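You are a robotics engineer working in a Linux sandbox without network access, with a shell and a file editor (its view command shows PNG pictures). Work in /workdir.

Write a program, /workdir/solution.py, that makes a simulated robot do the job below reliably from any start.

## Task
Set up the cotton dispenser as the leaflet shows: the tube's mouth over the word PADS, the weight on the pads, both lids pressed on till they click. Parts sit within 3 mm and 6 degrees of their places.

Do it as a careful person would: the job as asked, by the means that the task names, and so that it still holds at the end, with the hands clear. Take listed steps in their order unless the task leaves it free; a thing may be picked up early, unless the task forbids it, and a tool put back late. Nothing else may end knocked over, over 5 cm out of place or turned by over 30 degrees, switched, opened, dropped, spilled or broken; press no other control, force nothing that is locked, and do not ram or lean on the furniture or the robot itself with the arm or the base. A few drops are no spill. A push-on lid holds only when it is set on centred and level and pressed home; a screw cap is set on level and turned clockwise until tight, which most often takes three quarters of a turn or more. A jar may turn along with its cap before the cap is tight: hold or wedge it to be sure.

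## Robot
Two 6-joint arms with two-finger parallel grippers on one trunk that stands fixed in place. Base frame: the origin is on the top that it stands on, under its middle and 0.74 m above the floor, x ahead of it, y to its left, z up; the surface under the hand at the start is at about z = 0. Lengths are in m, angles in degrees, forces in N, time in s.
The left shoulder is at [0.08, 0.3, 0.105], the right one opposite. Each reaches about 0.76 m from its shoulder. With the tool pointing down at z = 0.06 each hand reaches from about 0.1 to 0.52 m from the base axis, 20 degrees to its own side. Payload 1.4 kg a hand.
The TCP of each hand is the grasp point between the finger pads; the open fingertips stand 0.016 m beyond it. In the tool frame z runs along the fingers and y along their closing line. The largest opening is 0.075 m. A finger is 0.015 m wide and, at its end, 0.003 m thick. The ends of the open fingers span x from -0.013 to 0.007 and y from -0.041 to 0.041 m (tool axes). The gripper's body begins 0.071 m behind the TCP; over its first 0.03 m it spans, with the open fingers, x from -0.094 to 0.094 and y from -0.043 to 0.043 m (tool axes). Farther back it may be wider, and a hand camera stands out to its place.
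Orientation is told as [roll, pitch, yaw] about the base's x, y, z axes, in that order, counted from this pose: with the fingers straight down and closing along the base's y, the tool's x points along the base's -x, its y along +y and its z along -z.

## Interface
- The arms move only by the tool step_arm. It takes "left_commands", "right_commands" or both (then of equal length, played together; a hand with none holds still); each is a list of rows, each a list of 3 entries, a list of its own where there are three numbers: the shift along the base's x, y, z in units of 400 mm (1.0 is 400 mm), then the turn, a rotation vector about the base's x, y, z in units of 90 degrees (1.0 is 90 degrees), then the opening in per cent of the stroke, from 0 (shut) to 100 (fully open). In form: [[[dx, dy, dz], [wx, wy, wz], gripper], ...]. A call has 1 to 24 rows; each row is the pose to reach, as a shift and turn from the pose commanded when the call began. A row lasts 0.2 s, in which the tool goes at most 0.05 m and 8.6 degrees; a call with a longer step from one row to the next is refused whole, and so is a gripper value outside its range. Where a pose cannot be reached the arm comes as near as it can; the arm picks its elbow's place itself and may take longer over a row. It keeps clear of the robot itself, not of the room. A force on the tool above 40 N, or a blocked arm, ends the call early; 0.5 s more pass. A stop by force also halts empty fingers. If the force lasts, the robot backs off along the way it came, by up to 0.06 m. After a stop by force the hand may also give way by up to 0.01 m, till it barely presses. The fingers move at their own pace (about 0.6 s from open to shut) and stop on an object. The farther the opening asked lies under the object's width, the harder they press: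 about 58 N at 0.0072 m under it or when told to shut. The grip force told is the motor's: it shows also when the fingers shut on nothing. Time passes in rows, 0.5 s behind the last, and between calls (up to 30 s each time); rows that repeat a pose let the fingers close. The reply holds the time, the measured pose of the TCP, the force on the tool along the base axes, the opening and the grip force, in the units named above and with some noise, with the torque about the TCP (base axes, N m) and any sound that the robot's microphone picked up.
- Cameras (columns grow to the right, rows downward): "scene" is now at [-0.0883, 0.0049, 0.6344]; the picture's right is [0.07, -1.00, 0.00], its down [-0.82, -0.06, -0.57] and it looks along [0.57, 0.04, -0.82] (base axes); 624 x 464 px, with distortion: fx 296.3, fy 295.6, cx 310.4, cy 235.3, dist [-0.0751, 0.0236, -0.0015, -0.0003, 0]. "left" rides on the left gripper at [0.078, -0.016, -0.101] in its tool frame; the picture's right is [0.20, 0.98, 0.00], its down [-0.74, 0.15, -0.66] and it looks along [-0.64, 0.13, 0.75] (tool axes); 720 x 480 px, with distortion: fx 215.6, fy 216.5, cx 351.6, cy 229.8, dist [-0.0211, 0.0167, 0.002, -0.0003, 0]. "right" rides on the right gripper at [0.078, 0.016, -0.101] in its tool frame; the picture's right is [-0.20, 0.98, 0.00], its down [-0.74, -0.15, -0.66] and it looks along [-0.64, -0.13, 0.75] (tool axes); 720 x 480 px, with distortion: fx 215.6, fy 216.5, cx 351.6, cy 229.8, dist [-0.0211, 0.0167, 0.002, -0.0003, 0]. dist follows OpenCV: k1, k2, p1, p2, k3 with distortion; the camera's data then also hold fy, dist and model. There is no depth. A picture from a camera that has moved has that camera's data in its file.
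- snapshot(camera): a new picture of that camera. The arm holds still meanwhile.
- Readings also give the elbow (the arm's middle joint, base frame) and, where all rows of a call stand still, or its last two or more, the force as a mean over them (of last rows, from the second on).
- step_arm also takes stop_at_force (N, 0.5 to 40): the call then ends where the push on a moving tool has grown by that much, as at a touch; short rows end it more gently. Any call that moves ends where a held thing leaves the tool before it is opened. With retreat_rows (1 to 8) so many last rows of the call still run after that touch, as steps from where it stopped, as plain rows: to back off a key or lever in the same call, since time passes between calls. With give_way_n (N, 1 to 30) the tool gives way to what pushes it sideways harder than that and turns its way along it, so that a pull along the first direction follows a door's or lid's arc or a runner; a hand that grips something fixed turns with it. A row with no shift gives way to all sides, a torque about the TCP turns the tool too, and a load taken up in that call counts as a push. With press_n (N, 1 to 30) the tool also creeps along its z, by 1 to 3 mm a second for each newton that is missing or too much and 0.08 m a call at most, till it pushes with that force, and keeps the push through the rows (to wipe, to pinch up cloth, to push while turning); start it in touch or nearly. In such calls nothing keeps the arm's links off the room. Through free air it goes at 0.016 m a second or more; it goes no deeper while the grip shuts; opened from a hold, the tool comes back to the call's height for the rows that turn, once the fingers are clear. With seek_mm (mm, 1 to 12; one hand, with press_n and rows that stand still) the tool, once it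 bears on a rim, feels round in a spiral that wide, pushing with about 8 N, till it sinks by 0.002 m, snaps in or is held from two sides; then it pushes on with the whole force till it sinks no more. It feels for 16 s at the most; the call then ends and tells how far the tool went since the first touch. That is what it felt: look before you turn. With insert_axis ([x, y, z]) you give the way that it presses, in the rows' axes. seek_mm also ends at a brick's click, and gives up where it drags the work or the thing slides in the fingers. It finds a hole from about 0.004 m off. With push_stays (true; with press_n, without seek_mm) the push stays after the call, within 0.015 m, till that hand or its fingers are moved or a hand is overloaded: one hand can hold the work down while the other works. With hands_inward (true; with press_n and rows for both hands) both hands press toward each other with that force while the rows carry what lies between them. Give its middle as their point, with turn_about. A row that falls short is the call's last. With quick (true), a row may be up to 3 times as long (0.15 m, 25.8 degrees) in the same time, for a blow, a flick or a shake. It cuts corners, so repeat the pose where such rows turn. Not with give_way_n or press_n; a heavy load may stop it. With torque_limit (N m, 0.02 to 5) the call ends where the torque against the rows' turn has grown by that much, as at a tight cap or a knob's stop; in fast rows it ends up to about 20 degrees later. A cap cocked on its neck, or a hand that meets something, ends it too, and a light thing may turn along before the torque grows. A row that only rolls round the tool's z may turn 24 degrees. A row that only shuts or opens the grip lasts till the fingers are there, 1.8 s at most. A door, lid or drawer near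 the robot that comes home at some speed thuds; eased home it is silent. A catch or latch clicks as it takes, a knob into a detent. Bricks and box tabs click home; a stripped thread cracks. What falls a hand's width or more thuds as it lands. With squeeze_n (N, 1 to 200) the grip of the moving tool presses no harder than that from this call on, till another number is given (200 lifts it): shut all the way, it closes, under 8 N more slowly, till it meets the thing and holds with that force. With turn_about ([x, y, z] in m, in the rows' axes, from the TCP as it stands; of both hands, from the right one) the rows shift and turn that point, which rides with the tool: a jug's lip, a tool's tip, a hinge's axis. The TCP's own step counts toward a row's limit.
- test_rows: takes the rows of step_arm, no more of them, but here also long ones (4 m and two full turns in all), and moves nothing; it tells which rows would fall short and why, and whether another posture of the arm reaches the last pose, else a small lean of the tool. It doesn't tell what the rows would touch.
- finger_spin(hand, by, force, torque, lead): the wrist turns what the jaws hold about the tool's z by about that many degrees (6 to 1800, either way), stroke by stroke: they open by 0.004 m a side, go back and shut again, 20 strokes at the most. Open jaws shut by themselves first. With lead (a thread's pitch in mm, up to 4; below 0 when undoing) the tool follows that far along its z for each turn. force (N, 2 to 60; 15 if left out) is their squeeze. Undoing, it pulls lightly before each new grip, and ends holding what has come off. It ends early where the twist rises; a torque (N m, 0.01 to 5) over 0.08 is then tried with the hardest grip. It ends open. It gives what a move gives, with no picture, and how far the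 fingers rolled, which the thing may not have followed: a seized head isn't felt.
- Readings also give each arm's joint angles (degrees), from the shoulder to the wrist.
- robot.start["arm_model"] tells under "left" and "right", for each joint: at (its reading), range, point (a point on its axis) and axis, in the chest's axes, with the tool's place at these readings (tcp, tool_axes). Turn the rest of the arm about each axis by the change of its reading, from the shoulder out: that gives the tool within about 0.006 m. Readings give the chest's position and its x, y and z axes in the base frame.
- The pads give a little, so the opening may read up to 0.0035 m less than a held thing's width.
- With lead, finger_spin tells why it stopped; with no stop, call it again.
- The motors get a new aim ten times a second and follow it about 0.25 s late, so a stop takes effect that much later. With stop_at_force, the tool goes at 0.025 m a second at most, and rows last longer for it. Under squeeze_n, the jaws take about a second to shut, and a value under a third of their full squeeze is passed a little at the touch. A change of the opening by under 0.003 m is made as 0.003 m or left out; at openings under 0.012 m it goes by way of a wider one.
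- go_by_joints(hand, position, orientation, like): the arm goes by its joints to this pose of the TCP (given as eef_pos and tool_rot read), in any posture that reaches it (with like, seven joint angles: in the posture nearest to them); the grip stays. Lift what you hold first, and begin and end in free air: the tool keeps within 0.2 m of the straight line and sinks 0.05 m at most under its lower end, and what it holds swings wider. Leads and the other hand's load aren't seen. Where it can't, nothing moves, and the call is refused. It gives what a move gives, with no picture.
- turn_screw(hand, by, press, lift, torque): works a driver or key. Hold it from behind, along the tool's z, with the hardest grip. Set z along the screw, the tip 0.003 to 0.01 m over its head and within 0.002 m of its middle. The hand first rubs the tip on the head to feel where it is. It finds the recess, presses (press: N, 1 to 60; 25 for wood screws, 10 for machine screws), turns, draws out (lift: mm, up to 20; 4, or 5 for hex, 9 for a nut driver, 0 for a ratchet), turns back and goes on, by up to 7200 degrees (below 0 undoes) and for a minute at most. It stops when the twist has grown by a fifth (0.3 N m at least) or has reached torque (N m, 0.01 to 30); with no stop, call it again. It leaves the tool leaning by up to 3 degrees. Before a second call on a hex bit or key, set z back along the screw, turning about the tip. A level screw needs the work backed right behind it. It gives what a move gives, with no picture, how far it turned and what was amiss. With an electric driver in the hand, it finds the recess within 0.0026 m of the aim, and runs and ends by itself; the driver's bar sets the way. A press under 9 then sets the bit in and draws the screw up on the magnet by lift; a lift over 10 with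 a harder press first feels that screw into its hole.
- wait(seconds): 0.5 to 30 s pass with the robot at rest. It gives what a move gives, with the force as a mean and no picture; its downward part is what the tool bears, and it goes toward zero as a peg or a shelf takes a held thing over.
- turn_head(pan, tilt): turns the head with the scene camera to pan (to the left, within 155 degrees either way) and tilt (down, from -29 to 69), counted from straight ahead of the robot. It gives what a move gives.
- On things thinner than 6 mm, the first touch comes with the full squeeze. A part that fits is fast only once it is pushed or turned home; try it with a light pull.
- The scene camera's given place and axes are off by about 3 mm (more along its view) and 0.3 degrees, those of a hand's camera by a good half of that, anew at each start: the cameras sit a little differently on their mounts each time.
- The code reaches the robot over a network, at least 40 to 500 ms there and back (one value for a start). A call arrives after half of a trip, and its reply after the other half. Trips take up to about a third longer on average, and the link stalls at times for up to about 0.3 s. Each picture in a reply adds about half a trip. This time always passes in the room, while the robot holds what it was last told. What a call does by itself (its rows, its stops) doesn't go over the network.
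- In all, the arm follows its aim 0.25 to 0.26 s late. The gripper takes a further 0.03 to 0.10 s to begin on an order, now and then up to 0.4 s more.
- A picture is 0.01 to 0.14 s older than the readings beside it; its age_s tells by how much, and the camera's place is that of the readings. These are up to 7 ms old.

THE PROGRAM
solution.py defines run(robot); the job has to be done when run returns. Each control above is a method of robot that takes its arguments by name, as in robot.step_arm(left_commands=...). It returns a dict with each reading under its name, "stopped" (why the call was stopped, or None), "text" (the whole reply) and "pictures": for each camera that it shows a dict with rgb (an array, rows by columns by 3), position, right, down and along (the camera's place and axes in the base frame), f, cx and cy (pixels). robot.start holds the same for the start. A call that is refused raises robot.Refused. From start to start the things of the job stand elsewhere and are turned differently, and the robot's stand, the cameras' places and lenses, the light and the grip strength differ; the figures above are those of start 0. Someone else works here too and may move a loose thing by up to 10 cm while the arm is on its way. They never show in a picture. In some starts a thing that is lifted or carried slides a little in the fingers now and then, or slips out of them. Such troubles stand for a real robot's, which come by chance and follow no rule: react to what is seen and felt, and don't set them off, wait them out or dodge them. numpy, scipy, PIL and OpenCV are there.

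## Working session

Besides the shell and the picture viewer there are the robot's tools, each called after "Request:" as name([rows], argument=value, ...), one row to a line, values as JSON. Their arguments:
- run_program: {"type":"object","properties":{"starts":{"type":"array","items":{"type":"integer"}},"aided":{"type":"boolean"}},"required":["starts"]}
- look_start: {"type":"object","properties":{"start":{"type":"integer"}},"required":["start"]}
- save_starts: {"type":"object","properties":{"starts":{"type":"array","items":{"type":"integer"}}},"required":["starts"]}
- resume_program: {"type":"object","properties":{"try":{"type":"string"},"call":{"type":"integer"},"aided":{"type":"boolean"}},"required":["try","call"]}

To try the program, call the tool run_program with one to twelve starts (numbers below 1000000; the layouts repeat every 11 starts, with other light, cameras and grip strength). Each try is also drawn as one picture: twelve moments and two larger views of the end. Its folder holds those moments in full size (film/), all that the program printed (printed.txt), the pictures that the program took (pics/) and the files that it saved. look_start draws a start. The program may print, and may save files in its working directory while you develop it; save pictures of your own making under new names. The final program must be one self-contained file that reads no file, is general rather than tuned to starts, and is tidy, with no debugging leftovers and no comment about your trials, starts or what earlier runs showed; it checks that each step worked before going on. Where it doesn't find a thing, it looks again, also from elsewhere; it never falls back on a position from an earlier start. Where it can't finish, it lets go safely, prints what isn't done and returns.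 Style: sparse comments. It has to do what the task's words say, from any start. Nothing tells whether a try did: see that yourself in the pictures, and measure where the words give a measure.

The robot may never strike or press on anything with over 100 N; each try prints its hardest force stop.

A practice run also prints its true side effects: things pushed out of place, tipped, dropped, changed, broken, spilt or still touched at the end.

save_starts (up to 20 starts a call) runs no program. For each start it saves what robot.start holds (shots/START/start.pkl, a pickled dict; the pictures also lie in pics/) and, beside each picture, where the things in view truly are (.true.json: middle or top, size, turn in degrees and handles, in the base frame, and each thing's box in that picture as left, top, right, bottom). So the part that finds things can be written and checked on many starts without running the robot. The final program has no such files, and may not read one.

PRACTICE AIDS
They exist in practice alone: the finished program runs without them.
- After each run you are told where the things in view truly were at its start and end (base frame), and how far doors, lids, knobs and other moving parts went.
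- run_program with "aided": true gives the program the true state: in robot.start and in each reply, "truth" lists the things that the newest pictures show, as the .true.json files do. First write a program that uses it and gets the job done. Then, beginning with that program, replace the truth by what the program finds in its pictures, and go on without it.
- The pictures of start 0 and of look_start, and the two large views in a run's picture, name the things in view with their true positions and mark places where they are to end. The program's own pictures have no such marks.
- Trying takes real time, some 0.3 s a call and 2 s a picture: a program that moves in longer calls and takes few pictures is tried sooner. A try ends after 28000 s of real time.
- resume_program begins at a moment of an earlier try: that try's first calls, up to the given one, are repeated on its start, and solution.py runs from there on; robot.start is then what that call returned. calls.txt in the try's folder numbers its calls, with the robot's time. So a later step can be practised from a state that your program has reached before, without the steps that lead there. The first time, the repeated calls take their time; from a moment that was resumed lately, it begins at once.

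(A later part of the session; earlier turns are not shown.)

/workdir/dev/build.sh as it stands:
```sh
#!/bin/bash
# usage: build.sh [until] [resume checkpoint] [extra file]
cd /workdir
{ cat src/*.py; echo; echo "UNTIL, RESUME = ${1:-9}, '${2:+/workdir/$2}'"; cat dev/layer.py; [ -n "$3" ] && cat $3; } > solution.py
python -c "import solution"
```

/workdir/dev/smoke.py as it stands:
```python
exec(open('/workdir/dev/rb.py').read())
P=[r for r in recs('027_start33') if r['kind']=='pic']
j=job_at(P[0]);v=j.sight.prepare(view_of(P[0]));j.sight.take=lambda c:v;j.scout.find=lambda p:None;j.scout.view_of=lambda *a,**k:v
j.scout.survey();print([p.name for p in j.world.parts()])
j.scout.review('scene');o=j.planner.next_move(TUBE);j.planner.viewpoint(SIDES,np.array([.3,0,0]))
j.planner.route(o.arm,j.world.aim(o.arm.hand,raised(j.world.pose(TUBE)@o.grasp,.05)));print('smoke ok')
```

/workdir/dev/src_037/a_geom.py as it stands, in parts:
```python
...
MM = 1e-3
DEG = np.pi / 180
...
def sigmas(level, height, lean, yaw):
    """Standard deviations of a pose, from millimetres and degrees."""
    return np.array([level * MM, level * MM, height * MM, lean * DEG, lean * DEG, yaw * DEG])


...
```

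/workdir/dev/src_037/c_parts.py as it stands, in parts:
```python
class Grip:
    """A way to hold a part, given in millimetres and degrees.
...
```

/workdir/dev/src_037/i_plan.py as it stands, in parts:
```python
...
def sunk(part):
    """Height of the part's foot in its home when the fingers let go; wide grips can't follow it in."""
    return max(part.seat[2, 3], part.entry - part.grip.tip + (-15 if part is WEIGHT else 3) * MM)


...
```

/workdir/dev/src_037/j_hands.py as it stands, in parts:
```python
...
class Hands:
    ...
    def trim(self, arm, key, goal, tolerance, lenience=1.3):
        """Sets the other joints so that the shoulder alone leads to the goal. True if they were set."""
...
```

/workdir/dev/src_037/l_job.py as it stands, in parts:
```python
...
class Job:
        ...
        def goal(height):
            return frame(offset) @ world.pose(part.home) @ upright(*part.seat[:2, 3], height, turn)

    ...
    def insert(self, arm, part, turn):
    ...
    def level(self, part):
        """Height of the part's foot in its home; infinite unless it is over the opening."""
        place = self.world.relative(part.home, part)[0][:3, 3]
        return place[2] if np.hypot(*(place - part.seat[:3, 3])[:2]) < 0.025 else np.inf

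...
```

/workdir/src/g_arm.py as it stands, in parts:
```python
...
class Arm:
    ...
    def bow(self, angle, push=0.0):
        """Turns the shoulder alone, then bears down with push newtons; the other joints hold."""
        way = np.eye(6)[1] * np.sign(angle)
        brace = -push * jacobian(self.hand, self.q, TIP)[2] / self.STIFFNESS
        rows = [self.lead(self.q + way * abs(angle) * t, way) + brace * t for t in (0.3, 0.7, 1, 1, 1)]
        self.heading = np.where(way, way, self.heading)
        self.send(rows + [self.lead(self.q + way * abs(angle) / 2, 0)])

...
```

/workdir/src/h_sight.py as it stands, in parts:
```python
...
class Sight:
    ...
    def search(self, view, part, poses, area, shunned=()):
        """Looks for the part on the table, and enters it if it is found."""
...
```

```bash
cd /workdir && cat dev/layer.py; cat dev/ov.sh dev/l.sh dev/rb.py; ls runs | tail -30
```

```text
# ================================================================ dev layer
import pickle, time, io, traceback
np.set_printoptions(precision=2, suppress=True, linewidth=190)
ALLP = LEAFLETS + [BLOCK] + list(STEPS)
TN = {'dispenser block': BLOCK, 'pad tube': TUBE, 'cotton pad stack': PADS, 'steel weight': WEIGHT, 'round bamboo lid': ROUND_LID, 'square bud jar': JAR, 'cotton bud sheaf': BUDS, 'square bamboo lid': SQUARE_LID, 'toner bottle': TONER}
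GRIPS = [g for p in STEPS for g in p.grips]
class D: bad = 0; out = None; n = 0; t = 0; truth = {}; t0 = time.time(); recs = []; job = None; last = None; pic = None
def L(*a):
    if D.out: print(f'[{D.n} {D.t:.0f}]', *a, file=D.out, flush=True)
class Pk(pickle.Pickler):
    def persistent_id(s, o):
        if isinstance(o, Part): return ALLP.index(o)
        if isinstance(o, Grip): return 100 + GRIPS.index(o)
        if isinstance(o, Spy): return -1
class Up(pickle.Unpickler):
    robot = None
    def persistent_load(s, i): return s.robot if i < 0 else GRIPS[i - 100] if i >= 100 else ALLP[i] if i < len(ALLP) else "stub%d" % i
def dumps(o):
    f = io.BytesIO(); Pk(f).dump(o); return f.getvalue()
def loads(b, robot=None):
    u = Up(io.BytesIO(b)); u.robot = robot; return u.load()
def plain(o): return {k: v for k, v in vars(o).items() if k not in ('robot', 'world', 'arms', 'sight', 'planner', 'view', 'hands', 'scout', 'backdrops')}
def pieces(job): return dict(job=job, world=job.world, planner=job.planner, sight=job.sight, scout=job.scout, **job.arms)
def state(job): return dumps({k: plain(o) for k, o in pieces(job).items()})
def restore(b, robot):
    job = Job.__new__(Job); job.robot = robot; job.world = World(); job.arms = {}
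    for h in SIDES:
        a = job.arms[h] = Arm.__new__(Arm); a.robot, a.world, a.clicks = robot, job.world, 0
    job.sight = Sight(robot, job.world, job.arms); job.planner = Planner(job.world, job.arms)
    job.hands = Hands(job.world, job.arms, job.planner); job.scout = Scout(robot, job.world, job.sight, job.planner, job.hands); job.heard = {}
    S = loads(b, robot)
    for k, o in pieces(job).items(): vars(o).update(S.get(k, {}))
    for a in job.arms.values():
        if not hasattr(a, 'first'): a.first, a.bias, a.evidence = frame(R=DOWN), np.zeros(3), 1e6 * np.eye(3)
    return job
class Spy:
    def __init__(s, r): s.r = r; s.start = r.start; s.Refused = r.Refused; s.note(r.start)
    def note(s, rep):
        D.t = rep.get('time_s', D.t)
        tr = rep.get('truth') or []
        for t in (tr['things'] if isinstance(tr, dict) and 'things' in tr else tr):
            if isinstance(t, dict) and t.get('name') in TN:
                p = TN[t['name']]; o = D.truth.get(p); D.truth[p] = dict(t, n=D.n)
                if o and D.job and not isinstance(D.job.world.parent.get(p), (tuple, Part)) and np.linalg.norm(np.subtract(o['centre'], t['centre'])) > .006:
                    L('!! moved', p.name, o['centre'], t['centre'], 'tilt', t.get('tilt'), 'yaw', o['yaw'], t['yaw'])
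    def __getattr__(s, name):
        def call(**kw):
            D.n += 1
            if time.time() - D.t0 > getattr(D, 'cap', 2300): L('CAP'); raise KeyboardInterrupt
            rep = getattr(s.r, name)(**kw); s.note(rep)
            if name == 'snapshot':
                D.pic = D.n
                p = dict(rep['pictures'][kw['camera']]); p['rgb'] = cv2.imencode('.png', np.asarray(p['rgb'], np.uint8))[1]
                D.recs.append(dict(n=D.n, kind='pic', cam=kw['camera'], pic=p, state=state(D.job), truth=dumps(D.truth)))
            elif name != 'test_rows':
                D.last = rep
                D.recs.append(dict(n=D.n, kind=name, kw=kw, rep={k: v for k, v in rep.items() if k not in ('pictures', 'truth')}))
                odd = [l for l in rep['text'].split('\n') if not l.startswith(('time_s', 'left_', 'right_', 'chest', 'head', 'left joints', 'right joints', 'stops so far')) and l.strip()]
                if rep['stopped'] or odd: L('!!', name, odd)
                for h, a in D.job.arms.items() if D.job else ():
                    if a.load() and abs(rep[h + '_width'] - a.width) > .25 * MM and a.opening == 0: L('!! width', a.width, rep[h + '_width'], rep[h + '_grip_force'])
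            elif 'fall short' in rep['text']: L('  short:', rep['text'][:170].replace('\n', ' '))
            return rep
        return call
def hook(cls, name):
    def deco(f):
        if hasattr(cls, name):
            orig = getattr(cls, name)
            setattr(cls, name, lambda s, *a, **k: f(lambda: orig(s, *a, **k), s, *a, **k))
    return deco
def mmdeg(v): return np.r_[v[:3] / MM, v[3:] / DEG]
def vs_truth(w, part):
    t = D.truth.get(part)
    if not t or part not in w.value: return ''
    T = w.pose(part); c = apply(T, UP * part.height / 2)
    return 'err%s %s %.1f' % ('' if t['n'] == D.pic else '(old)', ((c - t['centre']) / MM).round(1), wrap(yaw_of(T) - t.get('yaw', 0) * DEG, part.period or 1e-6) / DEG)
FITS = []
@hook(View, 'fit')
def _(go, s, *a, **k):
    f = go(); FITS.append(f); return f
@hook(Sight, 'observe')
def _(go, s, view, part, *a, **k):
    FITS.clear(); M = s.world.relative(view.name, part)[0]; R = s.world.pose(part)[:3, :3]
    r = go(); d = untwist(inv(M) @ s.world.relative(view.name, part)[0])
    L('    obs', view.name, part.name, r, ' '.join('q%.2f s%.0f n%d' % (f.quality, f.strain, f.count) if f else '-' for f in FITS), 'd', mmdeg(np.r_[R @ d[:3], R @ d[3:]]).round(1), vs_truth(s.world, part))
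    D.recs.append(dict(n=D.pic, kind='obs', part=ALLP.index(part), res=r, before=M, after=s.world.relative(view.name, part)[0], fits=[f and tuple(f) for f in FITS]))
    return r
@hook(Sight, 'search')
def _(go, s, view, part, *a, **k):
    t = time.time(); r = go(); L('  search', view.name, part.name, r, '%.1fs' % (time.time() - t), vs_truth(s.world, part)); return r
@hook(Sight, 'candidates')
def _(go, s, *a, **k):
    r = go(); L('    cands', [(round(float(c[0]), 2), *(c[1][:2, 3] * 1000).round().astype(int).tolist()) for c in r[:4]]); return r
@hook(Sight, 'find_fingers')
def _(go, s, view):
    FITS.clear(); go(); L('fingers', view.name, [f and round(f.quality, 2) for f in FITS], mmdeg(untwist(s.world.value[view.name])))
@hook(Arm, 'follow')
def _(go, s, path, *a, **k):
    go(); L('   follow', s.hand, 'to', (s.q / DEG).round(), 'miss', (s.q - path[-1]) / DEG, 'mm', ((s.pose - forward(s.hand, np.array(path[-1])))[:3, 3] / MM).round(1), 'F', np.array(D.last[s.hand + '_force']))
@hook(Arm, 'stroke')
def _(go, s, goal, way):
    q = s.q; go(); L('   stroke', way.astype(int), 'by', (goal - q) / DEG, 'miss', (s.q - goal) / DEG)
@hook(Arm, 'bow')
def _(go, s, angle, push=0):
    q = s.q; go(); L('   bow %.2f push %.0f' % (angle / DEG, push), 'moved', (s.q - q) / DEG, 'F', np.array(D.last[s.hand + '_force']))
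@hook(Arm, 'grip')
def _(go, s, *a, **k):
    go(); L('   grip', a, 'width %.1f' % (s.width / MM), D.last and D.last[s.hand + '_grip_force'])
@hook(Hands, 'trim')
def _(go, s, arm, key, goal, *a, **k):
    def e():
        e, J = s.miss(arm, key, goal); r = e - J[:, 1] * e[2] / J[2, 1]; r[2] = e[2]; return mmdeg(r)
    e0 = e(); r = go(); L('  trim', e0, '->', e()); return r
@hook(Hands, 'lower')
def _(go, s, arm, key, goal, *a, **k):
    r = go(); L('  lower rest', mmdeg(-s.miss(arm, key, goal)[0])); return r
for nm in ('pick', 'insert', 'press', 'step', 'recover', 'set_down'):
    @hook(Job, nm)
    def _(go, s, *a, nm=nm, **k):
        part = next((x for x in a if isinstance(x, Part)), None)
        if nm == 'recover':
            D.bad += 1; open(f'ck_{D.n}.pkl', 'wb').write(state(s))
            if D.bad > getattr(D, "most", 7): raise KeyboardInterrupt
        L('==', nm, part and part.name, 'real %.0fs' % (time.time() - D.t0))
        if nm == 'step':
            open(f'ck_{D.n}.pkl', 'wb').write(state(s))
            if STEPS.index(part) >= UNTIL: raise KeyboardInterrupt
        try: r = go()
        except Trouble as t: L('TROUBLE', nm, t); raise
        if nm in ('insert', 'press') and part in D.truth and BLOCK in D.truth:
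            b = D.truth[BLOCK]; t = D.truth[part]
            L('== true in block', (spin(2, -b['yaw'] * DEG) @ (np.array(t['centre']) - b['centre']) / MM).round(1), 'yaw', round(wrap((t.get('yaw', 0) - b['yaw']) * DEG, part.period or 1e-6) / DEG, 1), 'est in home', mmdeg(untwist(s.world.value[part])) if part in s.world.value else None)
        return r
_run, _init = run, Job.__init__
def run(robot):
    D.out = open('out.txt', 'w'); spy = Spy(robot)
    def init(s, r):
        if RESUME:
            vars(s).update(vars(restore(open(RESUME, 'rb').read(), spy))); Job.begin = lambda s: s.recover() if any(a.load() for a in s.arms.values()) else None; D.n = int(RESUME.split('_')[-1][:-4])
        else: _init(s, r)
        D.job = s
    Job.__init__ = init
    try: _run(spy)
    except KeyboardInterrupt: pass
    except Exception: L(traceback.format_exc()); print(traceback.format_exc()[-90:])
    finally:
        L('END real %.0fs' % (time.time() - D.t0)); pickle.dump(D.recs, open('log.pkl', 'wb'))
#!/bin/bash
# overview of a batch
cd /workdir
for d in runs/$1_*; do echo "-- $d $(tail -1 $d/out.txt)"; grep "TROUBLE step\|!! moved\|!! DROP\|Traceback\|CAP\|!! step_arm\|!! go" $d/out.txt | grep -v "heard: snap'\]" | cut -c1-${2:-150}; done
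#!/bin/bash
# l.sh run from to [exclude regex] [width]
awk -v a=$2 -v b=$3 '{n=substr($1,2)+0} n>=a && n<=b' /workdir/runs/$1/out.txt | grep -v "stroke\|obs scene\|cands${4:+\\|$4}" | sed 's/  */ /g; s/\[ /[/g; s/ \]/]/g; s/^\[\([0-9]*\) [0-9]*\]/\1/; s/-0\. /0 /g; s/ 0\. / 0 /g' | cut -c1-${5:-125}
exec(open('/workdir/dev/base.py').read())
UNTIL,RESUME=9,''
exec(open('/workdir/dev/layer.py').read())
def recs(run): return pickle.load(open(glob.glob(f'/workdir/runs/{run}*/log.pkl')[0],'rb'))
def view_of(r):
    p=dict(r['pic']);p['rgb']=cv2.imdecode(p['rgb'],1);return View(r['cam'],p)
def job_at(r):
    j=restore(r['state'],None)
    for a in j.arms.values(): a.can_reach=lambda q:True
    return j
036_start100
036_start101
036_start102
036_start103
036_start104
036_start105
036_start106
036_start107
036_start108
036_start98
036_start99
037_start110
037_start111
037_start112
037_start113
037_start114
037_start115
037_start116
037_start117
037_start118
037_start119
037_start120
038_start111
038_start113
039_start113
039_start121
040_start113
040_start121
041_start122
041_start126
```

```bash
cd /workdir && cat > dev/w1.py <<'E'
import glob,re,sys
for d in sorted(glob.glob('/workdir/runs/%s_*'%sys.argv[1]),key=lambda d:int(d.split('start')[1])%11):
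    out=[];cur=None;q=None
    for l in open(d+'/out.txt'):
        m=re.search(r'== (pick|insert|set_down|press|step|recover) ([a-zN]+)',l)
        if m:
            if cur and q: out.append('%s:%s%d'%(cur,h[0],q))
            cur=m.group(1)[:2]+m.group(2)[:2].upper() if m.group(1) in('pick','insert','set_down','press') else None;q=None
        m=re.search(r'follow (\w+) to \[(.*?)\]',l)
        if m and cur:
            v=[float(x) for x in m.group(2).split()]
            if abs(v[1]+38)>3 or abs(v[3]+50)>3:
                h=m.group(1);q=min(q,v[2]) if q is not None else v[2]
    print(int(d.split('start')[1])%11,d[-8:],' '.join(o for o in out if int(o.split(':')[1][1:])<-25 or o[:2]=='se'))
E
python dev/w1.py 036; python dev/w1.py 035; python dev/w1.py 040
```

```text
0 _start99 seRO:l33 seJA:l-10 inJA:r-32 inBU:r-36 piSQ:l-28 piTO:r-37 inTO:r-30
1 start100 inPA:l-34 piPA:l-32 sePA:r-10 sePA:l-28 seJA:r-9 seJA:r-5 inJA:r-36 inBU:r-50 piSQ:l-35 inSQ:l-54 inSQ:r-52 piTO:r-43 inTO:r-28 inTO:r-40
2 start101 inJA:r-48 seBU:r-1 inBU:r-36 inTO:r-36
3 start102 inPA:l-26 piPA:l-57 sePA:r-31 sePA:r-2 seJA:l-36 seJA:r-16 inJA:r-53 seBU:r14 seBU:r4 inBU:r-39 inTO:r-47
4 start103 seTU:l-29 seTU:l3 seJA:l-16 seJA:l-12 inJA:r-49 inBU:r-46 piSQ:l-29 inTO:r-55
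5 start104 sePA:l-40 sePA:r6 seWE:l36 inJA:r-39 inBU:r-39 inTO:r-26
6 start105 seTU:l6 seTU:l10 sePA:l10 seWE:r-37 inRO:l-26 prRO:l-26 inJA:r-30 seJA:l-8 inJA:r-33 inBU:r-40 piSQ:l-27 prSQ:l-29 piTO:r-40 inTO:r-27
7 start106 
8 start107 piJA:l-29 seJA:r5 seJA:r10 inJA:r-39 inBU:r-40 inSQ:r-40 inTO:r-33
9 start108 piTU:l-26 seRO:l38 inJA:r-47 inBU:r-29 inBU:r-40 piSQ:l-26 prSQ:l-32 inTO:r-46
10 _start98 
1 _start89 inJA:r-35 inBU:r-49 piSQ:l-37 piTO:r-45 inTO:r-27
2 _start90 inJA:r-50 inBU:r-39 inTO:r-35
3 _start91 inJA:r-50 inBU:r-59 inTO:r-37
4 _start92 inJA:r-43 seJA:r23 inJA:r-43 seJA:r21 inJA:r-54 inBU:r-44 inTO:r-55
5 _start93 seWE:l36 inJA:r-41 inBU:r-40 inTO:r-32
6 _start94 inRO:l-27 prRO:l-26 inJA:r-57 inBU:r-41 piSQ:l-28 prSQ:l-28 piTO:r-41 inTO:r-27
7 _start84 seJA:l-15 seJA:l-31 seJA:r-22
7 _start73 inJA:r-48 inTO:r-44
7 _start95 inJA:r-45 inTO:r-55
8 _start96 seRO:l42 inJA:r-40 inBU:r-41 inSQ:r-42 inTO:r-44
9 _start97 seRO:l27 inJA:r-60 inBU:r-37 prSQ:l-28 inTO:r-32
9 _start86 seRO:l36 inJA:r-40 seJA:r7 inJA:r-47 inBU:r-38 prSQ:l-28 inTO:r-47
0 start121 seRO:l40 inJA:r-32 inBU:r-35 piSQ:l-26 piTO:r-39 inTO:r-28
3 start113 inJA:r-53 inBU:r-56 inTO:r-42
```

```bash
cd /workdir && cat dev/x4.py; grep -h "grip (0, 20)" runs/041_*/out.txt | head -30; grep -h "== insert bud" -B8 runs/036*/out.txt | grep "grip (0"
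```

```text
D.most = 30; D.cap = 1500
def work(s):
    s.begin(); w, hands = s.world, s.hands
    plan = s.planner.next_move(BUDS); arm = plan.arm; spot = righted(w.pose(BUDS)); rng = np.random.default_rng()
    base = w.pose(BUDS) @ plan.grasp
    for k in range(99):
        h = (33, 22)[k % 2] * MM; lean = (0, 0.7, 1.5)[k // 2 % 3] * DEG; a = rng.uniform(0, 7)
        try:
            T = w.pose(BUDS)
            g = inv(T) @ frame((T - spot)[:3, 3]) @ base
            arm.hold = plan.grip
            if k == 0: s.pick(BUDS, plan)
            else:
                arm.grip(gape(arm.hold.width)); hands.slide(arm, T @ g); arm.grip(0, 20); w.attach(BUDS, arm.tool); w.loosen(BUDS, w.jolt(BUDS, sigmas(1, .3, .7, 2), arm.hold.tip))
            goal = frame(spot[:3, 3] + UP * h, rot(lean * np.array([np.cos(a), np.sin(a), 0]))) @ upright(0, 0, 0, yaw_of(w.pose(BUDS)))
            hands.slide(arm, goal @ inv(w.value[BUDS]))
            s.scout.look(arm, BUDS)
            A = w.pose(BUDS); t0 = dict(D.truth[BUDS])
            arm.grip(43 * MM)
            w.attach(BUDS, None); w.put(BUDS, righted(A), sigmas(3, .3, .1, 1))
            seen = s.scout.look(arm, BUDS); t1 = D.truth[BUDS]
            L('XX h %.0f want %.1f lean %.2f true %s' % (A[2, 3] / MM, lean / DEG, lean_of(A) / DEG, t0['tilt']), 'axis', A[:2, 2] / DEG, 'est', ((w.middle(BUDS) - apply(A, UP * .0365))[:2] / MM).round(1), 'moved', ((np.array(t1['centre']) - t0['centre']) / MM).round(), t1['tilt'], seen)
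        except Trouble as t:
            L('XX trouble', t); raise
Job.work = work
[36 98]    grip (0, 20) width 34.4 16.6
[45 113]    grip (0, 20) width 34.7 16.8
[53 124]    grip (0, 20) width 34.7 16.1
[61 137]    grip (0, 20) width 34.4 16.9
[69 148]    grip (0, 20) width 34.4 16.6
[77 160]    grip (0, 20) width 34.4 16.5
[85 172]    grip (0, 20) width 34.7 16.5
[93 184]    grip (0, 20) width 34.7 16.7
[101 196]    grip (0, 20) width 34.7 16.7
[109 208]    grip (0, 20) width 34.7 17.0
[117 220]    grip (0, 20) width 34.4 16.5
[125 232]    grip (0, 20) width 34.4 16.6
[133 243]    grip (0, 20) width 34.7 16.8
[141 255]    grip (0, 20) width 34.4 16.0
[149 267]    grip (0, 20) width 34.7 16.4
[157 279]    grip (0, 20) width 34.7 16.3
[165 291]    grip (0, 20) width 34.4 16.8
[173 303]    grip (0, 20) width 34.4 16.8
[181 315]    grip (0, 20) width 34.7 16.4
[189 327]    grip (0, 20) width 34.4 16.8
[197 339]    grip (0, 20) width 34.7 16.7
[205 352]    grip (0, 20) width 34.7 16.4
[213 363]    grip (0, 20) width 34.4 16.6
[221 375]    grip (0, 20) width 34.4 16.2
[229 387]    grip (0, 20) width 34.7 16.6
[237 400]    grip (0, 20) width 34.7 16.7
[245 411]    grip (0, 20) width 34.7 17.0
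[253 424]    grip (0, 20) width 34.4 16.9
[261 435]    grip (0, 20) width 34.4 16.4
[269 448]    grip (0, 20) width 34.4 16.6
[375 810]    grip (0.059000000000000004,) width 59.5 0.0
[378 815]    grip (0, 20) width 34.4 16.6
[242 496]    grip (0.059000000000000004,) width 59.5 0.1
[245 503]    grip (0, 20) width 34.6 16.9
[308 679]    grip (0.059000000000000004,) width 60.2 0.0
[311 686]    grip (0, 20) width 34.6 16.4
[379 756]    grip (0.059000000000000004,) width 59.5 0.1
[383 763]    grip (0, 20) width 34.4 16.1
[457 935]    grip (0.059000000000000004,) width 60.0 0.1
[460 940]    grip (0, 20) width 34.4 15.8
[443 982]    grip (0.059000000000000004,) width 59.4 0.0
[446 988]    grip (0, 20) width 34.5 16.9
[339 622]    grip (0.059000000000000004,) width 59.5 0.0
[344 632]    grip (0, 20) width 34.5 16.5
[373 697]    grip (0, 20) width 34.3 16.5
[477 997]    grip (0.059000000000000004,) width 58.6 0.2
[480 1003]    grip (0, 20) width 34.4 16.5
[480 977]    grip (0, 20) width 34.3 18.6
[296 572]    grip (0.059000000000000004,) width 59.6 0.1
[300 580]    grip (0, 20) width 34.8 17.0
[326 645]    grip (0.059000000000000004,) width 60.0 0.0
[329 651]    grip (0, 20) width 34.6 16.2
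[293 696]    grip (0.059000000000000004,) width 59.5 0.0
[298 706]    grip (0, 20) width 34.4 16.0
```

```bash
cd /workdir && python - <<'E'
import sys
sys.path.insert(0,'dev'); from ed import sub
sub('c_', "Grip(52, 35)", "Grip(56, 35)")
sub('l_', """            if hands.trim(arm, part, goal(self.level(part)), sigmas(0.6, 1, 1.2, 30), 1 + 0.2 * k):
""", """            if self.level(part) < sunk(part) - 2.5 * MM:
                arm.bow(-0.5 * DEG)
            elif hands.trim(arm, part, goal(self.level(part)), sigmas(0.6, 1, 1, 30), 1 + 0.2 * k):
""")
E
echo "D.most = 12; D.cap = 3300" > /tmp/x.py; dev/build.sh 9 "" /tmp/x.py; timeout 500 python dev/smoke.py 2>&1 | tail -5
```

```text
['leaflet', 'leaflet', 'block', 'toner', 'bud sheaf', 'round lid', 'square lid', 'pad stack', 'tube', 'weight']
smoke ok
```

Request:
run_program(starts=[127,128,129,130,131,132,133,134,135,136,137], aided=true)

```text
start 127: the program ran to its end; ended at 599 s after 331 calls; force stops 0; side effects: none; picture: runs/042_start127/film.png
truly, at the start (base frame, m): dispenser block middle [0.386, 0.102, 0.014], turned -98.0 degrees; pad tube middle [0.376, 0.277, 0.059], turned -47.0 degrees; cotton pad stack middle [0.339, 0.415, 0.033], turned -74.0 degrees; steel weight middle [0.177, 0.238, 0.012], turned -91.0 degrees; square bud jar middle [0.385, -0.144, 0.044], turned -80.0 degrees; cotton bud sheaf middle [0.416, -0.295, 0.037], turned -59.0 degrees; toner bottle middle [0.505, -0.193, 0.053], turned -54.0 degrees; round bamboo lid middle [0.232, 0.362, 0.014], turned -112.0 degrees; square bamboo lid middle [0.28, -0.154, 0.014], turned -54.0 degrees; wipe drawer middle [0.445, -0.372, 0.015], turned -89.0 degrees; wipe drawer middle [0.29, -0.37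, 0.015], turned -92.0 degrees; wipe drawer middle [0.285, -0.46, 0.015], turned -88.0 degrees; green unit frame middle [0.388, -0.555, 0.059], turned -90.0 degrees; dispenser leaflet middle [0.581, 0.127, 0.133], turned -91.0 degrees; drawer unit leaflet middle [0.599, -0.645, 0.133], turned -90.0 degrees
truly, at the end (base frame, m): dispenser block middle [0.386, 0.102, 0.014], turned -98.0 degrees; pad tube middle [0.394, 0.163, 0.073], turned -98.0 degrees; cotton pad stack middle [0.395, 0.163, 0.065], turned 176.0 degrees; steel weight middle [0.394, 0.163, 0.109], turned -121.0 degrees; square bud jar middle [0.385, 0.096, 0.058], turned -8.0 degrees; cotton bud sheaf middle [0.386, 0.096, 0.056], turned 2.0 degrees; toner bottle middle [0.377, 0.036, 0.067], turned -100.0 degrees; round bamboo lid middle [0.394, 0.163, 0.139], turned 180.0 degrees; square bamboo lid middle [0.385, 0.096, 0.109], turned -8.0 degrees
Setback: the pad stack is not where it was.

start 128: the program ran to its end; ended at 739 s after 354 calls; force stops 0; side effects: none; picture: runs/042_start128/film.png
truly, at the start (base frame, m): dispenser block middle [0.26, 0.273, 0.014], turned -98.0 degrees; pad tube middle [0.423, 0.445, 0.059], turned -75.0 degrees; cotton pad stack middle [0.443, 0.526, 0.033], turned -89.0 degrees; steel weight middle [0.136, 0.383, 0.012], turned -62.0 degrees; square bud jar middle [0.377, 0.034, 0.044], turned -82.0 degrees; cotton bud sheaf middle [0.157, -0.078, 0.037], turned -119.0 degrees; toner bottle middle [0.365, -0.134, 0.053], turned -108.0 degrees; round bamboo lid middle [0.231, 0.459, 0.014], turned -114.0 degrees; square bamboo lid middle [0.12, 0.003, 0.014], turned -80.0 degrees; wipe drawer middle [0.395, -0.222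, 0.015], turned -89.0 degrees; green unit frame middle [0.338, -0.405, 0.059], turned -90.0 degrees; wipe drawer middle [0.235, -0.31, 0.015], turned -88.0 degrees; wipe drawer middle [0.24, -0.22, 0.015], turned -92.0 degrees; drawer unit leaflet middle [0.549, -0.495, 0.133], turned -90.0 degrees
truly, at the end (base frame, m): dispenser block middle [0.26, 0.273, 0.014], turned -98.0 degrees; pad tube middle [0.269, 0.334, 0.073], turned -97.0 degrees; cotton pad stack middle [0.269, 0.334, 0.065], turned -110.0 degrees; steel weight middle [0.268, 0.334, 0.109], turned -129.0 degrees; square bud jar middle [0.259, 0.267, 0.058], turned -7.0 degrees; cotton bud sheaf middle [0.259, 0.267, 0.056], turned -7.0 degrees; toner bottle middle [0.251, 0.208, 0.067], turned -99.0 degrees; round bamboo lid middle [0.269, 0.334, 0.139], turned -145.0 degrees; square bamboo lid middle [0.259, 0.267, 0.109], turned -8.0 degrees
Setback: the right arm was stopped (stopped in row 9 (right hand): the held thing left the tool; the commanded pose is now the measured one).

start 129: the program ran to its end; ended at 575 s after 316 calls; force stops 0; side effects: none; picture: runs/042_start129/film.png
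truly, at the start (base frame, m): dispenser block middle [0.297, 0.122, 0.014], turned -59.0 degrees; pad tube middle [0.36, 0.294, 0.059], turned -78.0 degrees; cotton pad stack middle [0.325, 0.404, 0.033], turned -63.0 degrees; steel weight middle [0.256, 0.283, 0.012], turned -93.0 degrees; square bud jar middle [0.472, -0.101, 0.044], turned -97.0 degrees; cotton bud sheaf middle [0.314, -0.282, 0.037], turned -113.0 degrees; toner bottle middle [0.454, -0.233, 0.053], turned -85.0 degrees; round bamboo lid middle [0.166, 0.307, 0.014], turned -82.0 degrees; square bamboo lid middle [0.333, -0.173, 0.014], turned -52.0 degrees; wipe drawer middle [0.445, -0.372, 0.015], turned -89.0 degrees; wipe drawer middle [0.29, -0.37, 0.015], turned -92.0 degrees; dispenser leaflet middle [0.556, 0.182, 0.133], turned -89.0 degrees; wipe drawer middle [0.285, -0.46, 0.015], turned -88.0 degrees; green unit frame middle [0.388, -0.555, 0.059], turned -90.0 degrees; drawer unit leaflet middle [0.599, -0.645, 0.133], turned -90.0 degrees
truly, at the end (base frame, m): dispenser block middle [0.297, 0.122, 0.014], turned -59.0 degrees; pad tube middle [0.265, 0.176, 0.073], turned -59.0 degrees; cotton pad stack middle [0.265, 0.176, 0.065], turned -101.0 degrees; steel weight middle [0.265, 0.176, 0.109], turned -130.0 degrees; square bud jar middle [0.299, 0.118, 0.058], turned 31.0 degrees; cotton bud sheaf middle [0.299, 0.118, 0.056], turned -31.0 degrees; toner bottle middle [0.33, 0.065, 0.067], turned -60.0 degrees; round bamboo lid middle [0.265, 0.176, 0.139], turned -163.0 degrees; square bamboo lid middle [0.299, 0.118, 0.109], turned -59.0 degrees

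start 130: the program ran to its end; ended at 611 s after 355 calls; force stops 0; side effects: none; picture: runs/042_start130/film.png
truly, at the start (base frame, m): dispenser block middle [0.39, 0.106, 0.014], turned -81.0 degrees; pad tube middle [0.458, 0.312, 0.059], turned -52.0 degrees; cotton pad stack middle [0.269, 0.415, 0.033], turned -114.0 degrees; steel weight middle [0.206, 0.197, 0.012], turned -128.0 degrees; square bud jar middle [0.424, -0.131, 0.044], turned -115.0 degrees; cotton bud sheaf middle [0.198, -0.226, 0.037], turned -75.0 degrees; toner bottle middle [0.448, -0.254, 0.053], turned -84.0 degrees; round bamboo lid middle [0.162, 0.31, 0.014], turned -76.0 degrees; square bamboo lid middle [0.255, -0.121, 0.014], turned -101.0 degrees; wipe drawer middle [0.445, -0.372, 0.015], turned -89.0 degrees; wipe drawer middle [0.29, -0.37, 0.015], turned -92.0 degrees; wipe drawer middle [0.285, -0.46, 0.015], turned -88.0 degrees; green unit frame middle [0.388, -0.555, 0.059], turned -90.0 degrees; dispenser leaflet middle [0.594, 0.025, 0.133], turned -88.0 degrees; drawer unit leaflet middle [0.599, -0.645, 0.133], turned -90.0 degrees
truly, at the end (base frame, m): dispenser block middle [0.39, 0.106, 0.014], turned -81.0 degrees; pad tube middle [0.381, 0.166, 0.073], turned -83.0 degrees; cotton pad stack middle [0.382, 0.166, 0.065], turned 132.0 degrees; steel weight middle [0.381, 0.166, 0.109], turned -135.0 degrees; square bud jar middle [0.391, 0.099, 0.058], turned -81.0 degrees; cotton bud sheaf middle [0.392, 0.099, 0.056], turned 1.0 degrees; toner bottle middle [0.4, 0.04, 0.067], turned -83.0 degrees; round bamboo lid middle [0.381, 0.166, 0.139], turned -158.0 degrees; square bamboo lid middle [0.392, 0.099, 0.11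], turned 9.0 degrees

start 131: the program ran to its end; ended at 590 s after 348 calls; force stops 0; side effects: none; picture: runs/042_start131/film.png
truly, at the start (base frame, m): dispenser block middle [0.282, 0.125, 0.014], turned -93.0 degrees; pad tube middle [0.407, 0.309, 0.059], turned -85.0 degrees; cotton pad stack middle [0.415, 0.411, 0.033], turned -81.0 degrees; steel weight middle [0.205, 0.303, 0.012], turned -117.0 degrees; square bud jar middle [0.344, -0.14, 0.044], turned -95.0 degrees; cotton bud sheaf middle [0.145, -0.234, 0.037], turned -104.0 degrees; toner bottle middle [0.359, -0.217, 0.053], turned -65.0 degrees; round bamboo lid middle [0.217, 0.417, 0.014], turned -52.0 degrees; square bamboo lid middle [0.199, -0.135, 0.014], turned -54.0 degrees; wipe drawer middle [0.395, -0.322, 0.015], turned -89.0 degrees; wipe drawer middle [0.24, -0.32, 0.015], turned -92.0 degrees; wipe drawer middle [0.235, -0.41, 0.015], turned -88.0 degrees; green unit frame middle [0.338, -0.505, 0.059], turned -90.0 degrees; dispenser leaflet middle [0.525, 0.03, 0.133], turned -97.0 degrees; drawer unit leaflet middle [0.549, -0.595, 0.133], turned -90.0 degrees
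truly, at the end (base frame, m): dispenser block middle [0.282, 0.125, 0.014], turned -93.0 degrees; pad tube middle [0.285, 0.188, 0.073], turned -93.0 degrees; cotton pad stack middle [0.286, 0.187, 0.065], turned -130.0 degrees; steel weight middle [0.284, 0.188, 0.109], turned 173.0 degrees; square bud jar middle [0.282, 0.119, 0.058], turned -3.0 degrees; cotton bud sheaf middle [0.282, 0.119, 0.056], turned -4.0 degrees; toner bottle middle [0.279, 0.059, 0.067], turned -94.0 degrees; round bamboo lid middle [0.285, 0.188, 0.139], turned -138.0 degrees; square bamboo lid middle [0.282, 0.119, 0.109], turned -3.0 degrees

start 132: the program ran to its end; ended at 598 s after 342 calls; force stops 0; side effects: none; picture: runs/042_start132/film.png
truly, at the start (base frame, m): dispenser block middle [0.355, 0.114, 0.014], turned -121.0 degrees; pad tube middle [0.324, 0.285, 0.059], turned -24.0 degrees; cotton pad stack middle [0.234, 0.347, 0.033], turned -112.0 degrees; steel weight middle [0.168, 0.183, 0.012], turned -74.0 degrees; square bud jar middle [0.499, -0.148, 0.044], turned -88.0 degrees; cotton bud sheaf middle [0.426, -0.297, 0.037], turned -82.0 degrees; toner bottle middle [0.511, -0.257, 0.053], turned -64.0 degrees; round bamboo lid middle [0.158, 0.347, 0.014], turned -84.0 degrees; square bamboo lid middle [0.207, -0.197, 0.014], turned -89.0 degrees; wipe drawer middle [0.445, -0.372, 0.015], turned -89.0 degrees; wipe drawer middle [0.29, -0.37, 0.015], turned -92.0 degrees; wipe drawer middle [0.285, -0.46, 0.015], turned -88.0 degrees; dispenser leaflet middle [0.595, 0.116, 0.133], turned -93.0 degrees; green unit frame middle [0.388, -0.555, 0.059], turned -90.0 degrees; drawer unit leaflet middle [0.599, -0.645, 0.133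], turned -90.0 degrees
truly, at the end (base frame, m): dispenser block middle [0.355, 0.114, 0.014], turned -121.0 degrees; pad tube middle [0.386, 0.167, 0.073], turned -121.0 degrees; cotton pad stack middle [0.387, 0.168, 0.065], turned -160.0 degrees; steel weight middle [0.385, 0.167, 0.109], turned -74.0 degrees; square bud jar middle [0.352, 0.109, 0.058], turned -31.0 degrees; cotton bud sheaf middle [0.35, 0.107, 0.056], turned -26.0 degrees; toner bottle middle [0.32, 0.057, 0.067], turned -123.0 degrees; round bamboo lid middle [0.386, 0.167, 0.139], turned 171.0 degrees; square bamboo lid middle [0.352, 0.109, 0.109], turned -31.0 degrees
Setback: the weight is not where it was.

start 133: the program ran to its end; ended at 576 s after 333 calls; force stops 0; side effects: none; picture: runs/042_start133/film.png
truly, at the start (base frame, m): dispenser block middle [0.371, 0.115, 0.014], turned -105.0 degrees; pad tube middle [0.374, 0.288, 0.059], turned -59.0 degrees; cotton pad stack middle [0.482, 0.385, 0.033], turned -92.0 degrees; steel weight middle [0.252, 0.285, 0.012], turned -95.0 degrees; square bud jar middle [0.465, -0.215, 0.044], turned -93.0 degrees; cotton bud sheaf middle [0.341, -0.254, 0.037], turned -84.0 degrees; toner bottle middle [0.519, -0.291, 0.053], turned -71.0 degrees; round bamboo lid middle [0.244, 0.366, 0.014], turned -123.0 degrees; square bamboo lid middle [0.211, -0.216, 0.014], turned -116.0 degrees; wipe drawer middle [0.445, -0.372, 0.015], turned -89.0 degrees; wipe drawer middle [0.29, -0.37, 0.015], turned -92.0 degrees; wipe drawer middle [0.285, -0.46, 0.015], turned -88.0 degrees; green unit frame middle [0.388, -0.555, 0.059], turned -90.0 degrees; dispenser leaflet middle [0.58, 0.046, 0.133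], turned -93.0 degrees; drawer unit leaflet middle [0.599, -0.645, 0.133], turned -90.0 degrees
truly, at the end (base frame, m): dispenser block middle [0.371, 0.115, 0.014], turned -105.0 degrees; pad tube middle [0.386, 0.175, 0.073], turned -105.0 degrees; cotton pad stack middle [0.387, 0.174, 0.065], turned -121.0 degrees; steel weight middle [0.387, 0.174, 0.109], turned -124.0 degrees; square bud jar middle [0.369, 0.109, 0.058], turned -14.0 degrees; cotton bud sheaf middle [0.369, 0.109, 0.056], turned -38.0 degrees; toner bottle middle [0.354, 0.051, 0.067], turned -107.0 degrees; round bamboo lid middle [0.386, 0.175, 0.139], turned -175.0 degrees; square bamboo lid middle [0.369, 0.109, 0.109], turned -14.0 degrees

start 134: the program ran to its end; ended at 617 s after 320 calls; force stops 0; side effects: none; picture: runs/042_start134/film.png
truly, at the start (base frame, m): dispenser block middle [0.321, 0.108, 0.014], turned -58.0 degrees; pad tube middle [0.283, 0.283, 0.059], turned -21.0 degrees; cotton pad stack middle [0.27, 0.399, 0.033], turned -83.0 degrees; steel weight middle [0.18, 0.232, 0.012], turned -78.0 degrees; square bud jar middle [0.403, -0.173, 0.044], turned -67.0 degrees; cotton bud sheaf middle [0.342, -0.294, 0.037], turned -120.0 degrees; toner bottle middle [0.454, -0.24, 0.053], turned -91.0 degrees; round bamboo lid middle [0.182, 0.365, 0.014], turned -102.0 degrees; square bamboo lid middle [0.172, -0.106, 0.014], turned -106.0 degrees; wipe drawer middle [0.445, -0.372, 0.015], turned -89.0 degrees; wipe drawer middle [0.29, -0.37, 0.015], turned -92.0 degrees; wipe drawer middle [0.285, -0.46, 0.015], turned -88.0 degrees; green unit frame middle [0.388, -0.555, 0.059], turned -90.0 degrees; dispenser leaflet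 middle [0.582, 0.02, 0.133], turned -90.0 degrees; drawer unit leaflet middle [0.599, -0.645, 0.133], turned -90.0 degrees
truly, at the end (base frame, m): dispenser block middle [0.321, 0.108, 0.014], turned -58.0 degrees; pad tube middle [0.288, 0.161, 0.073], turned -58.0 degrees; cotton pad stack middle [0.288, 0.161, 0.065], turned -118.0 degrees; steel weight middle [0.287, 0.161, 0.109], turned -106.0 degrees; square bud jar middle [0.324, 0.103, 0.058], turned 32.0 degrees; cotton bud sheaf middle [0.324, 0.103, 0.056], turned -28.0 degrees; toner bottle middle [0.357, 0.053, 0.067], turned -60.0 degrees; round bamboo lid middle [0.288, 0.161, 0.139], turned 170.0 degrees; square bamboo lid middle [0.324, 0.103, 0.109], turned 32.0 degrees
Setback: the jar is not where it was.

start 135: the program ran to its end; ended at 681 s after 330 calls; force stops 0; side effects: none; picture: runs/042_start135/film.png
truly, at the start (base frame, m): dispenser block middle [0.342, 0.216, 0.014], turned -88.0 degrees; pad tube middle [0.39, 0.401, 0.059], turned -28.0 degrees; cotton pad stack middle [0.475, 0.393, 0.033], turned -104.0 degrees; steel weight middle [0.186, 0.322, 0.012], turned -54.0 degrees; square bud jar middle [0.358, -0.143, 0.044], turned -87.0 degrees; cotton bud sheaf middle [0.236, -0.147, 0.037], turned -112.0 degrees; toner bottle middle [0.483, -0.199, 0.053], turned -84.0 degrees; square bamboo lid middle [0.25, 0.011, 0.014], turned -84.0 degrees; wipe drawer middle [0.445, -0.272, 0.015], turned -89.0 degrees; wipe drawer middle [0.29, -0.27, 0.015], turned -92.0 degrees; wipe drawer middle [0.285, -0.36, 0.015], turned -88.0 degrees; green unit frame middle [0.388, -0.455, 0.059], turned -90.0 degrees; dispenser leaflet middle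 [0.548, 0.113, 0.133], turned -85.0 degrees; drawer unit leaflet middle [0.599, -0.545, 0.133], turned -90.0 degrees
truly, at the end (base frame, m): dispenser block middle [0.342, 0.216, 0.014], turned -88.0 degrees; pad tube middle [0.34, 0.278, 0.073], turned -89.0 degrees; cotton pad stack middle [0.34, 0.277, 0.065], turned -168.0 degrees; steel weight middle [0.34, 0.277, 0.109], turned -105.0 degrees; square bud jar middle [0.343, 0.21, 0.058], turned -88.0 degrees; cotton bud sheaf middle [0.342, 0.209, 0.056], turned -117.0 degrees; toner bottle middle [0.344, 0.15, 0.067], turned -89.0 degrees; round bamboo lid middle [0.34, 0.278, 0.139], turned -159.0 degrees; square bamboo lid middle [0.343, 0.21, 0.109], turned 3.0 degrees

start 136: the program ran to its end; ended at 805 s after 415 calls; force stops 0; side effects: none; picture: runs/042_start136/film.png
truly, at the start (base frame, m): dispenser block middle [0.376, 0.125, 0.014], turned -66.0 degrees; pad tube middle [0.397, 0.295, 0.059], turned -47.0 degrees; cotton pad stack middle [0.335, 0.408, 0.033], turned -104.0 degrees; steel weight middle [0.178, 0.172, 0.012], turned -69.0 degrees; square bud jar middle [0.392, -0.145, 0.044], turned -131.0 degrees; cotton bud sheaf middle [0.263, -0.163, 0.037], turned -111.0 degrees; toner bottle middle [0.442, -0.278, 0.053], turned -95.0 degrees; round bamboo lid middle [0.252, 0.294, 0.014], turned -105.0 degrees; square bamboo lid middle [0.161, -0.125, 0.014], turned -91.0 degrees; wipe drawer middle [0.445, -0.372, 0.015], turned -89.0 degrees; wipe drawer middle [0.29, -0.37, 0.015], turned -92.0 degrees; wipe drawer middle [0.285, -0.46, 0.015], turned -88.0 degrees; dispenser leaflet middle [0.587, 0.097, 0.133], turned -91.0 degrees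; green unit frame middle [0.388, -0.555, 0.059], turned -90.0 degrees; drawer unit leaflet middle [0.599, -0.645, 0.133], turned -90.0 degrees
truly, at the end (base frame, m): dispenser block middle [0.376, 0.125, 0.014], turned -66.0 degrees; pad tube middle [0.35, 0.182, 0.073], turned -66.0 degrees; cotton pad stack middle [0.352, 0.182, 0.065], turned 152.0 degrees; steel weight middle [0.35, 0.181, 0.109], turned -60.0 degrees; square bud jar middle [0.379, 0.119, 0.058], turned 24.0 degrees; cotton bud sheaf middle [0.379, 0.119, 0.056], turned -65.0 degrees; toner bottle middle [0.403, 0.064, 0.067], turned -68.0 degrees; round bamboo lid middle [0.35, 0.182, 0.139], turned -141.0 degrees; square bamboo lid middle [0.379, 0.119, 0.109], turned 25.0 degrees
Setback: the right arm was stopped (stopped in row 9 (right hand): the held thing left the tool; the commanded pose is now the measured one).
Setback: the jar faces another way.

start 137: the program ran to its end; ended at 635 s after 338 calls; force stops 0; side effects: none; picture: runs/042_start137/film.png
truly, at the start (base frame, m): dispenser block middle [0.335, 0.129, 0.014], turned -97.0 degrees; pad tube middle [0.359, 0.29, 0.059], turned -52.0 degrees; cotton pad stack middle [0.271, 0.336, 0.033], turned -90.0 degrees; steel weight middle [0.164, 0.279, 0.012], turned -51.0 degrees; square bud jar middle [0.344, -0.148, 0.044], turned -88.0 degrees; cotton bud sheaf middle [0.357, -0.246, 0.037], turned -96.0 degrees; toner bottle middle [0.441, -0.25, 0.053], turned -62.0 degrees; square bamboo lid middle [0.142, -0.063, 0.014], turned -90.0 degrees; wipe drawer middle [0.395, -0.372, 0.015], turned -89.0 degrees; wipe drawer middle [0.24, -0.37, 0.015], turned -92.0 degrees; wipe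 drawer middle [0.235, -0.46, 0.015], turned -88.0 degrees; green unit frame middle [0.338, -0.555, 0.059], turned -90.0 degrees; dispenser leaflet middle [0.529, 0.033, 0.133], turned -93.0 degrees; drawer unit leaflet middle [0.549, -0.645, 0.133], turned -90.0 degrees
truly, at the end (base frame, m): dispenser block middle [0.335, 0.129, 0.014], turned -97.0 degrees; pad tube middle [0.342, 0.19, 0.073], turned -96.0 degrees; cotton pad stack middle [0.343, 0.189, 0.065], turned -127.0 degrees; steel weight middle [0.343, 0.19, 0.109], turned -117.0 degrees; square bud jar middle [0.334, 0.122, 0.058], turned -7.0 degrees; cotton bud sheaf middle [0.335, 0.123, 0.056], turned -42.0 degrees; toner bottle middle [0.327, 0.063, 0.067], turned -97.0 degrees; round bamboo lid middle [0.342, 0.19, 0.139], turned -176.0 degrees; square bamboo lid middle [0.334, 0.122, 0.109], turned -7.0 degrees
```

```bash
cd /workdir; timeout 550 python dev/u1.py buds '42' 2>&1 | cut -c1-190; grep -n "== insert bud\|== true in block" runs/042_start132/out.txt | cut -c1-160
```

```text
1.0 042_127 low 5.0 z 0.086 yaw 22 mv [ 0.5 -0.9] before [0. 0.] foot [0.4 0.1] lean [0.3 0.1] after [ 0.6 -0.3] 0 0
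0.0 042_128 low 2.0 z 0.084 yaw -45 mv [0. 0.] before [0. 0.] foot [-0.1 -0.3] lean [ 0.6 -0.1] after [-0.1 -0.3] 1 0
1.4 042_129 low 8.6 z 0.087 yaw 30 mv [-1.  1.] before [ 1. -1.] foot [0.4 0. ] lean [ 0.4 -0.4] after [0.6 0.2] 1 0
0.0 042_130 low 5.1 z 0.086 yaw 30 mv [0. 0.] before [0. 0.] foot [-0.1  0.1] lean [0.2 0.1] after [-0.4 -0.3] 1 0
0.0 042_131 low 4.8 z 0.085 yaw 16 mv [0. 0.] before [ 0.3 -0.9] foot [-0.   0.2] lean [ 0.3 -0.3] after [-0.3 -0.3] 0 0
0.0 042_132 low 6.4 z 0.082 yaw 7 mv [0. 0.] before [-2.2 -0.4] foot [-2.1 -0. ] lean [ 0.9 -0.2] after [-2.3  0.1] 1 0
1.0 042_133 low 7.1 z 0.087 yaw 23 mv [0.8 0.6] before [-0.8 -0.6] foot [-0.3  0.1] lean [ 0.3 -0.1] after [ 0.2 -0.3] 0 0
1.0 042_134 low 4.9 z 0.086 yaw 30 mv [ 1. -0.] before [-1.  0.] foot [0.3 0.1] lean [0.6 0.2] after [ 0. -0.] 0 0
1.0 042_135 low 2.5 z 0.084 yaw 30 mv [-0.9 -0.5] before [0. 0.] foot [ 0.3 -0.1] lean [ 0.9 -0.1] after [-0.6  0.4] 1 0
0.0 042_136 low 5.6 z 0.086 yaw 38 mv [0. 0.] before [ 0.2 -1. ] foot [ 0.3 -0.3] lean [ 0.8 -0.2] after [ 0.5 -0.3] 0 0
0.0 042_137 low 5.6 z 0.087 yaw 22 mv [0. 0.] before [0. 0.] foot [0.5 0. ] lean [0.2 0.1] after [0.2 0. ] 0 0
[35.79  0.04  0.02 -0.18 -0.33 -0.15 -0.09  0.49 -0.08] [4.95 0.57 0.47 0.72 0.4  0.78 0.25 0.27 0.2 ]
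152:[56 123] == true in block [-61.4  -0.7  59. ] yaw 0.0 est in home [-61.41  -0.71  15.35   0.27   0.36  -0.39]
209:[83 168] == true in block [-62.8  -0.4  51. ] yaw -0.0 est in home [ 1.89 -0.72 17.92 -2.   -2.5  67.4 ]
290:[123 234] == true in block [-60.9  -1.6  95. ] yaw -0.0 est in home [ -0.01  -0.6   84.03   0.47  -0.36 120.01]
372:[173 316] == true in block [-61.4  -0.7 126. ] yaw 0.0 est in home [  0.04   0.45 111.82  -0.03  -0.01  15.05]
389:[183 333] == true in block [-61.4  -0.7 125. ] yaw 0.0 est in home [  0.09   0.47 112.06  -0.16   0.06  15.05]
438:[216 389] == true in block [ 6.3 -0.9 44. ] yaw 1.0 est in home [  6.31  -0.5   13.71   0.22  -0.12 -89.37]
460:[229 410] == insert bud sheaf real 612s
519:[261 460] == true in block [ 8.6 -0.7 42. ] yaw -0.0 est in home [  0.43   2.32   5.23  -0.1   -0.33 -97.52]
574:[294 511] == true in block [ 5.8  0.  96. ] yaw 0.0 est in home [ -0.33  -0.26  82.58  -0.37  -0.22 -90.02]
592:[305 533] == true in block [ 5.8  0.  95. ] yaw 0.0 est in home [ -0.39   0.09  82.62  -0.44  -0.07 -90.12]
639:[337 588] == true in block [66.9 -0.6 53. ] yaw -2.0 est in home [66.75 -0.11 13.55 -0.04  0.02 -0.91]
```

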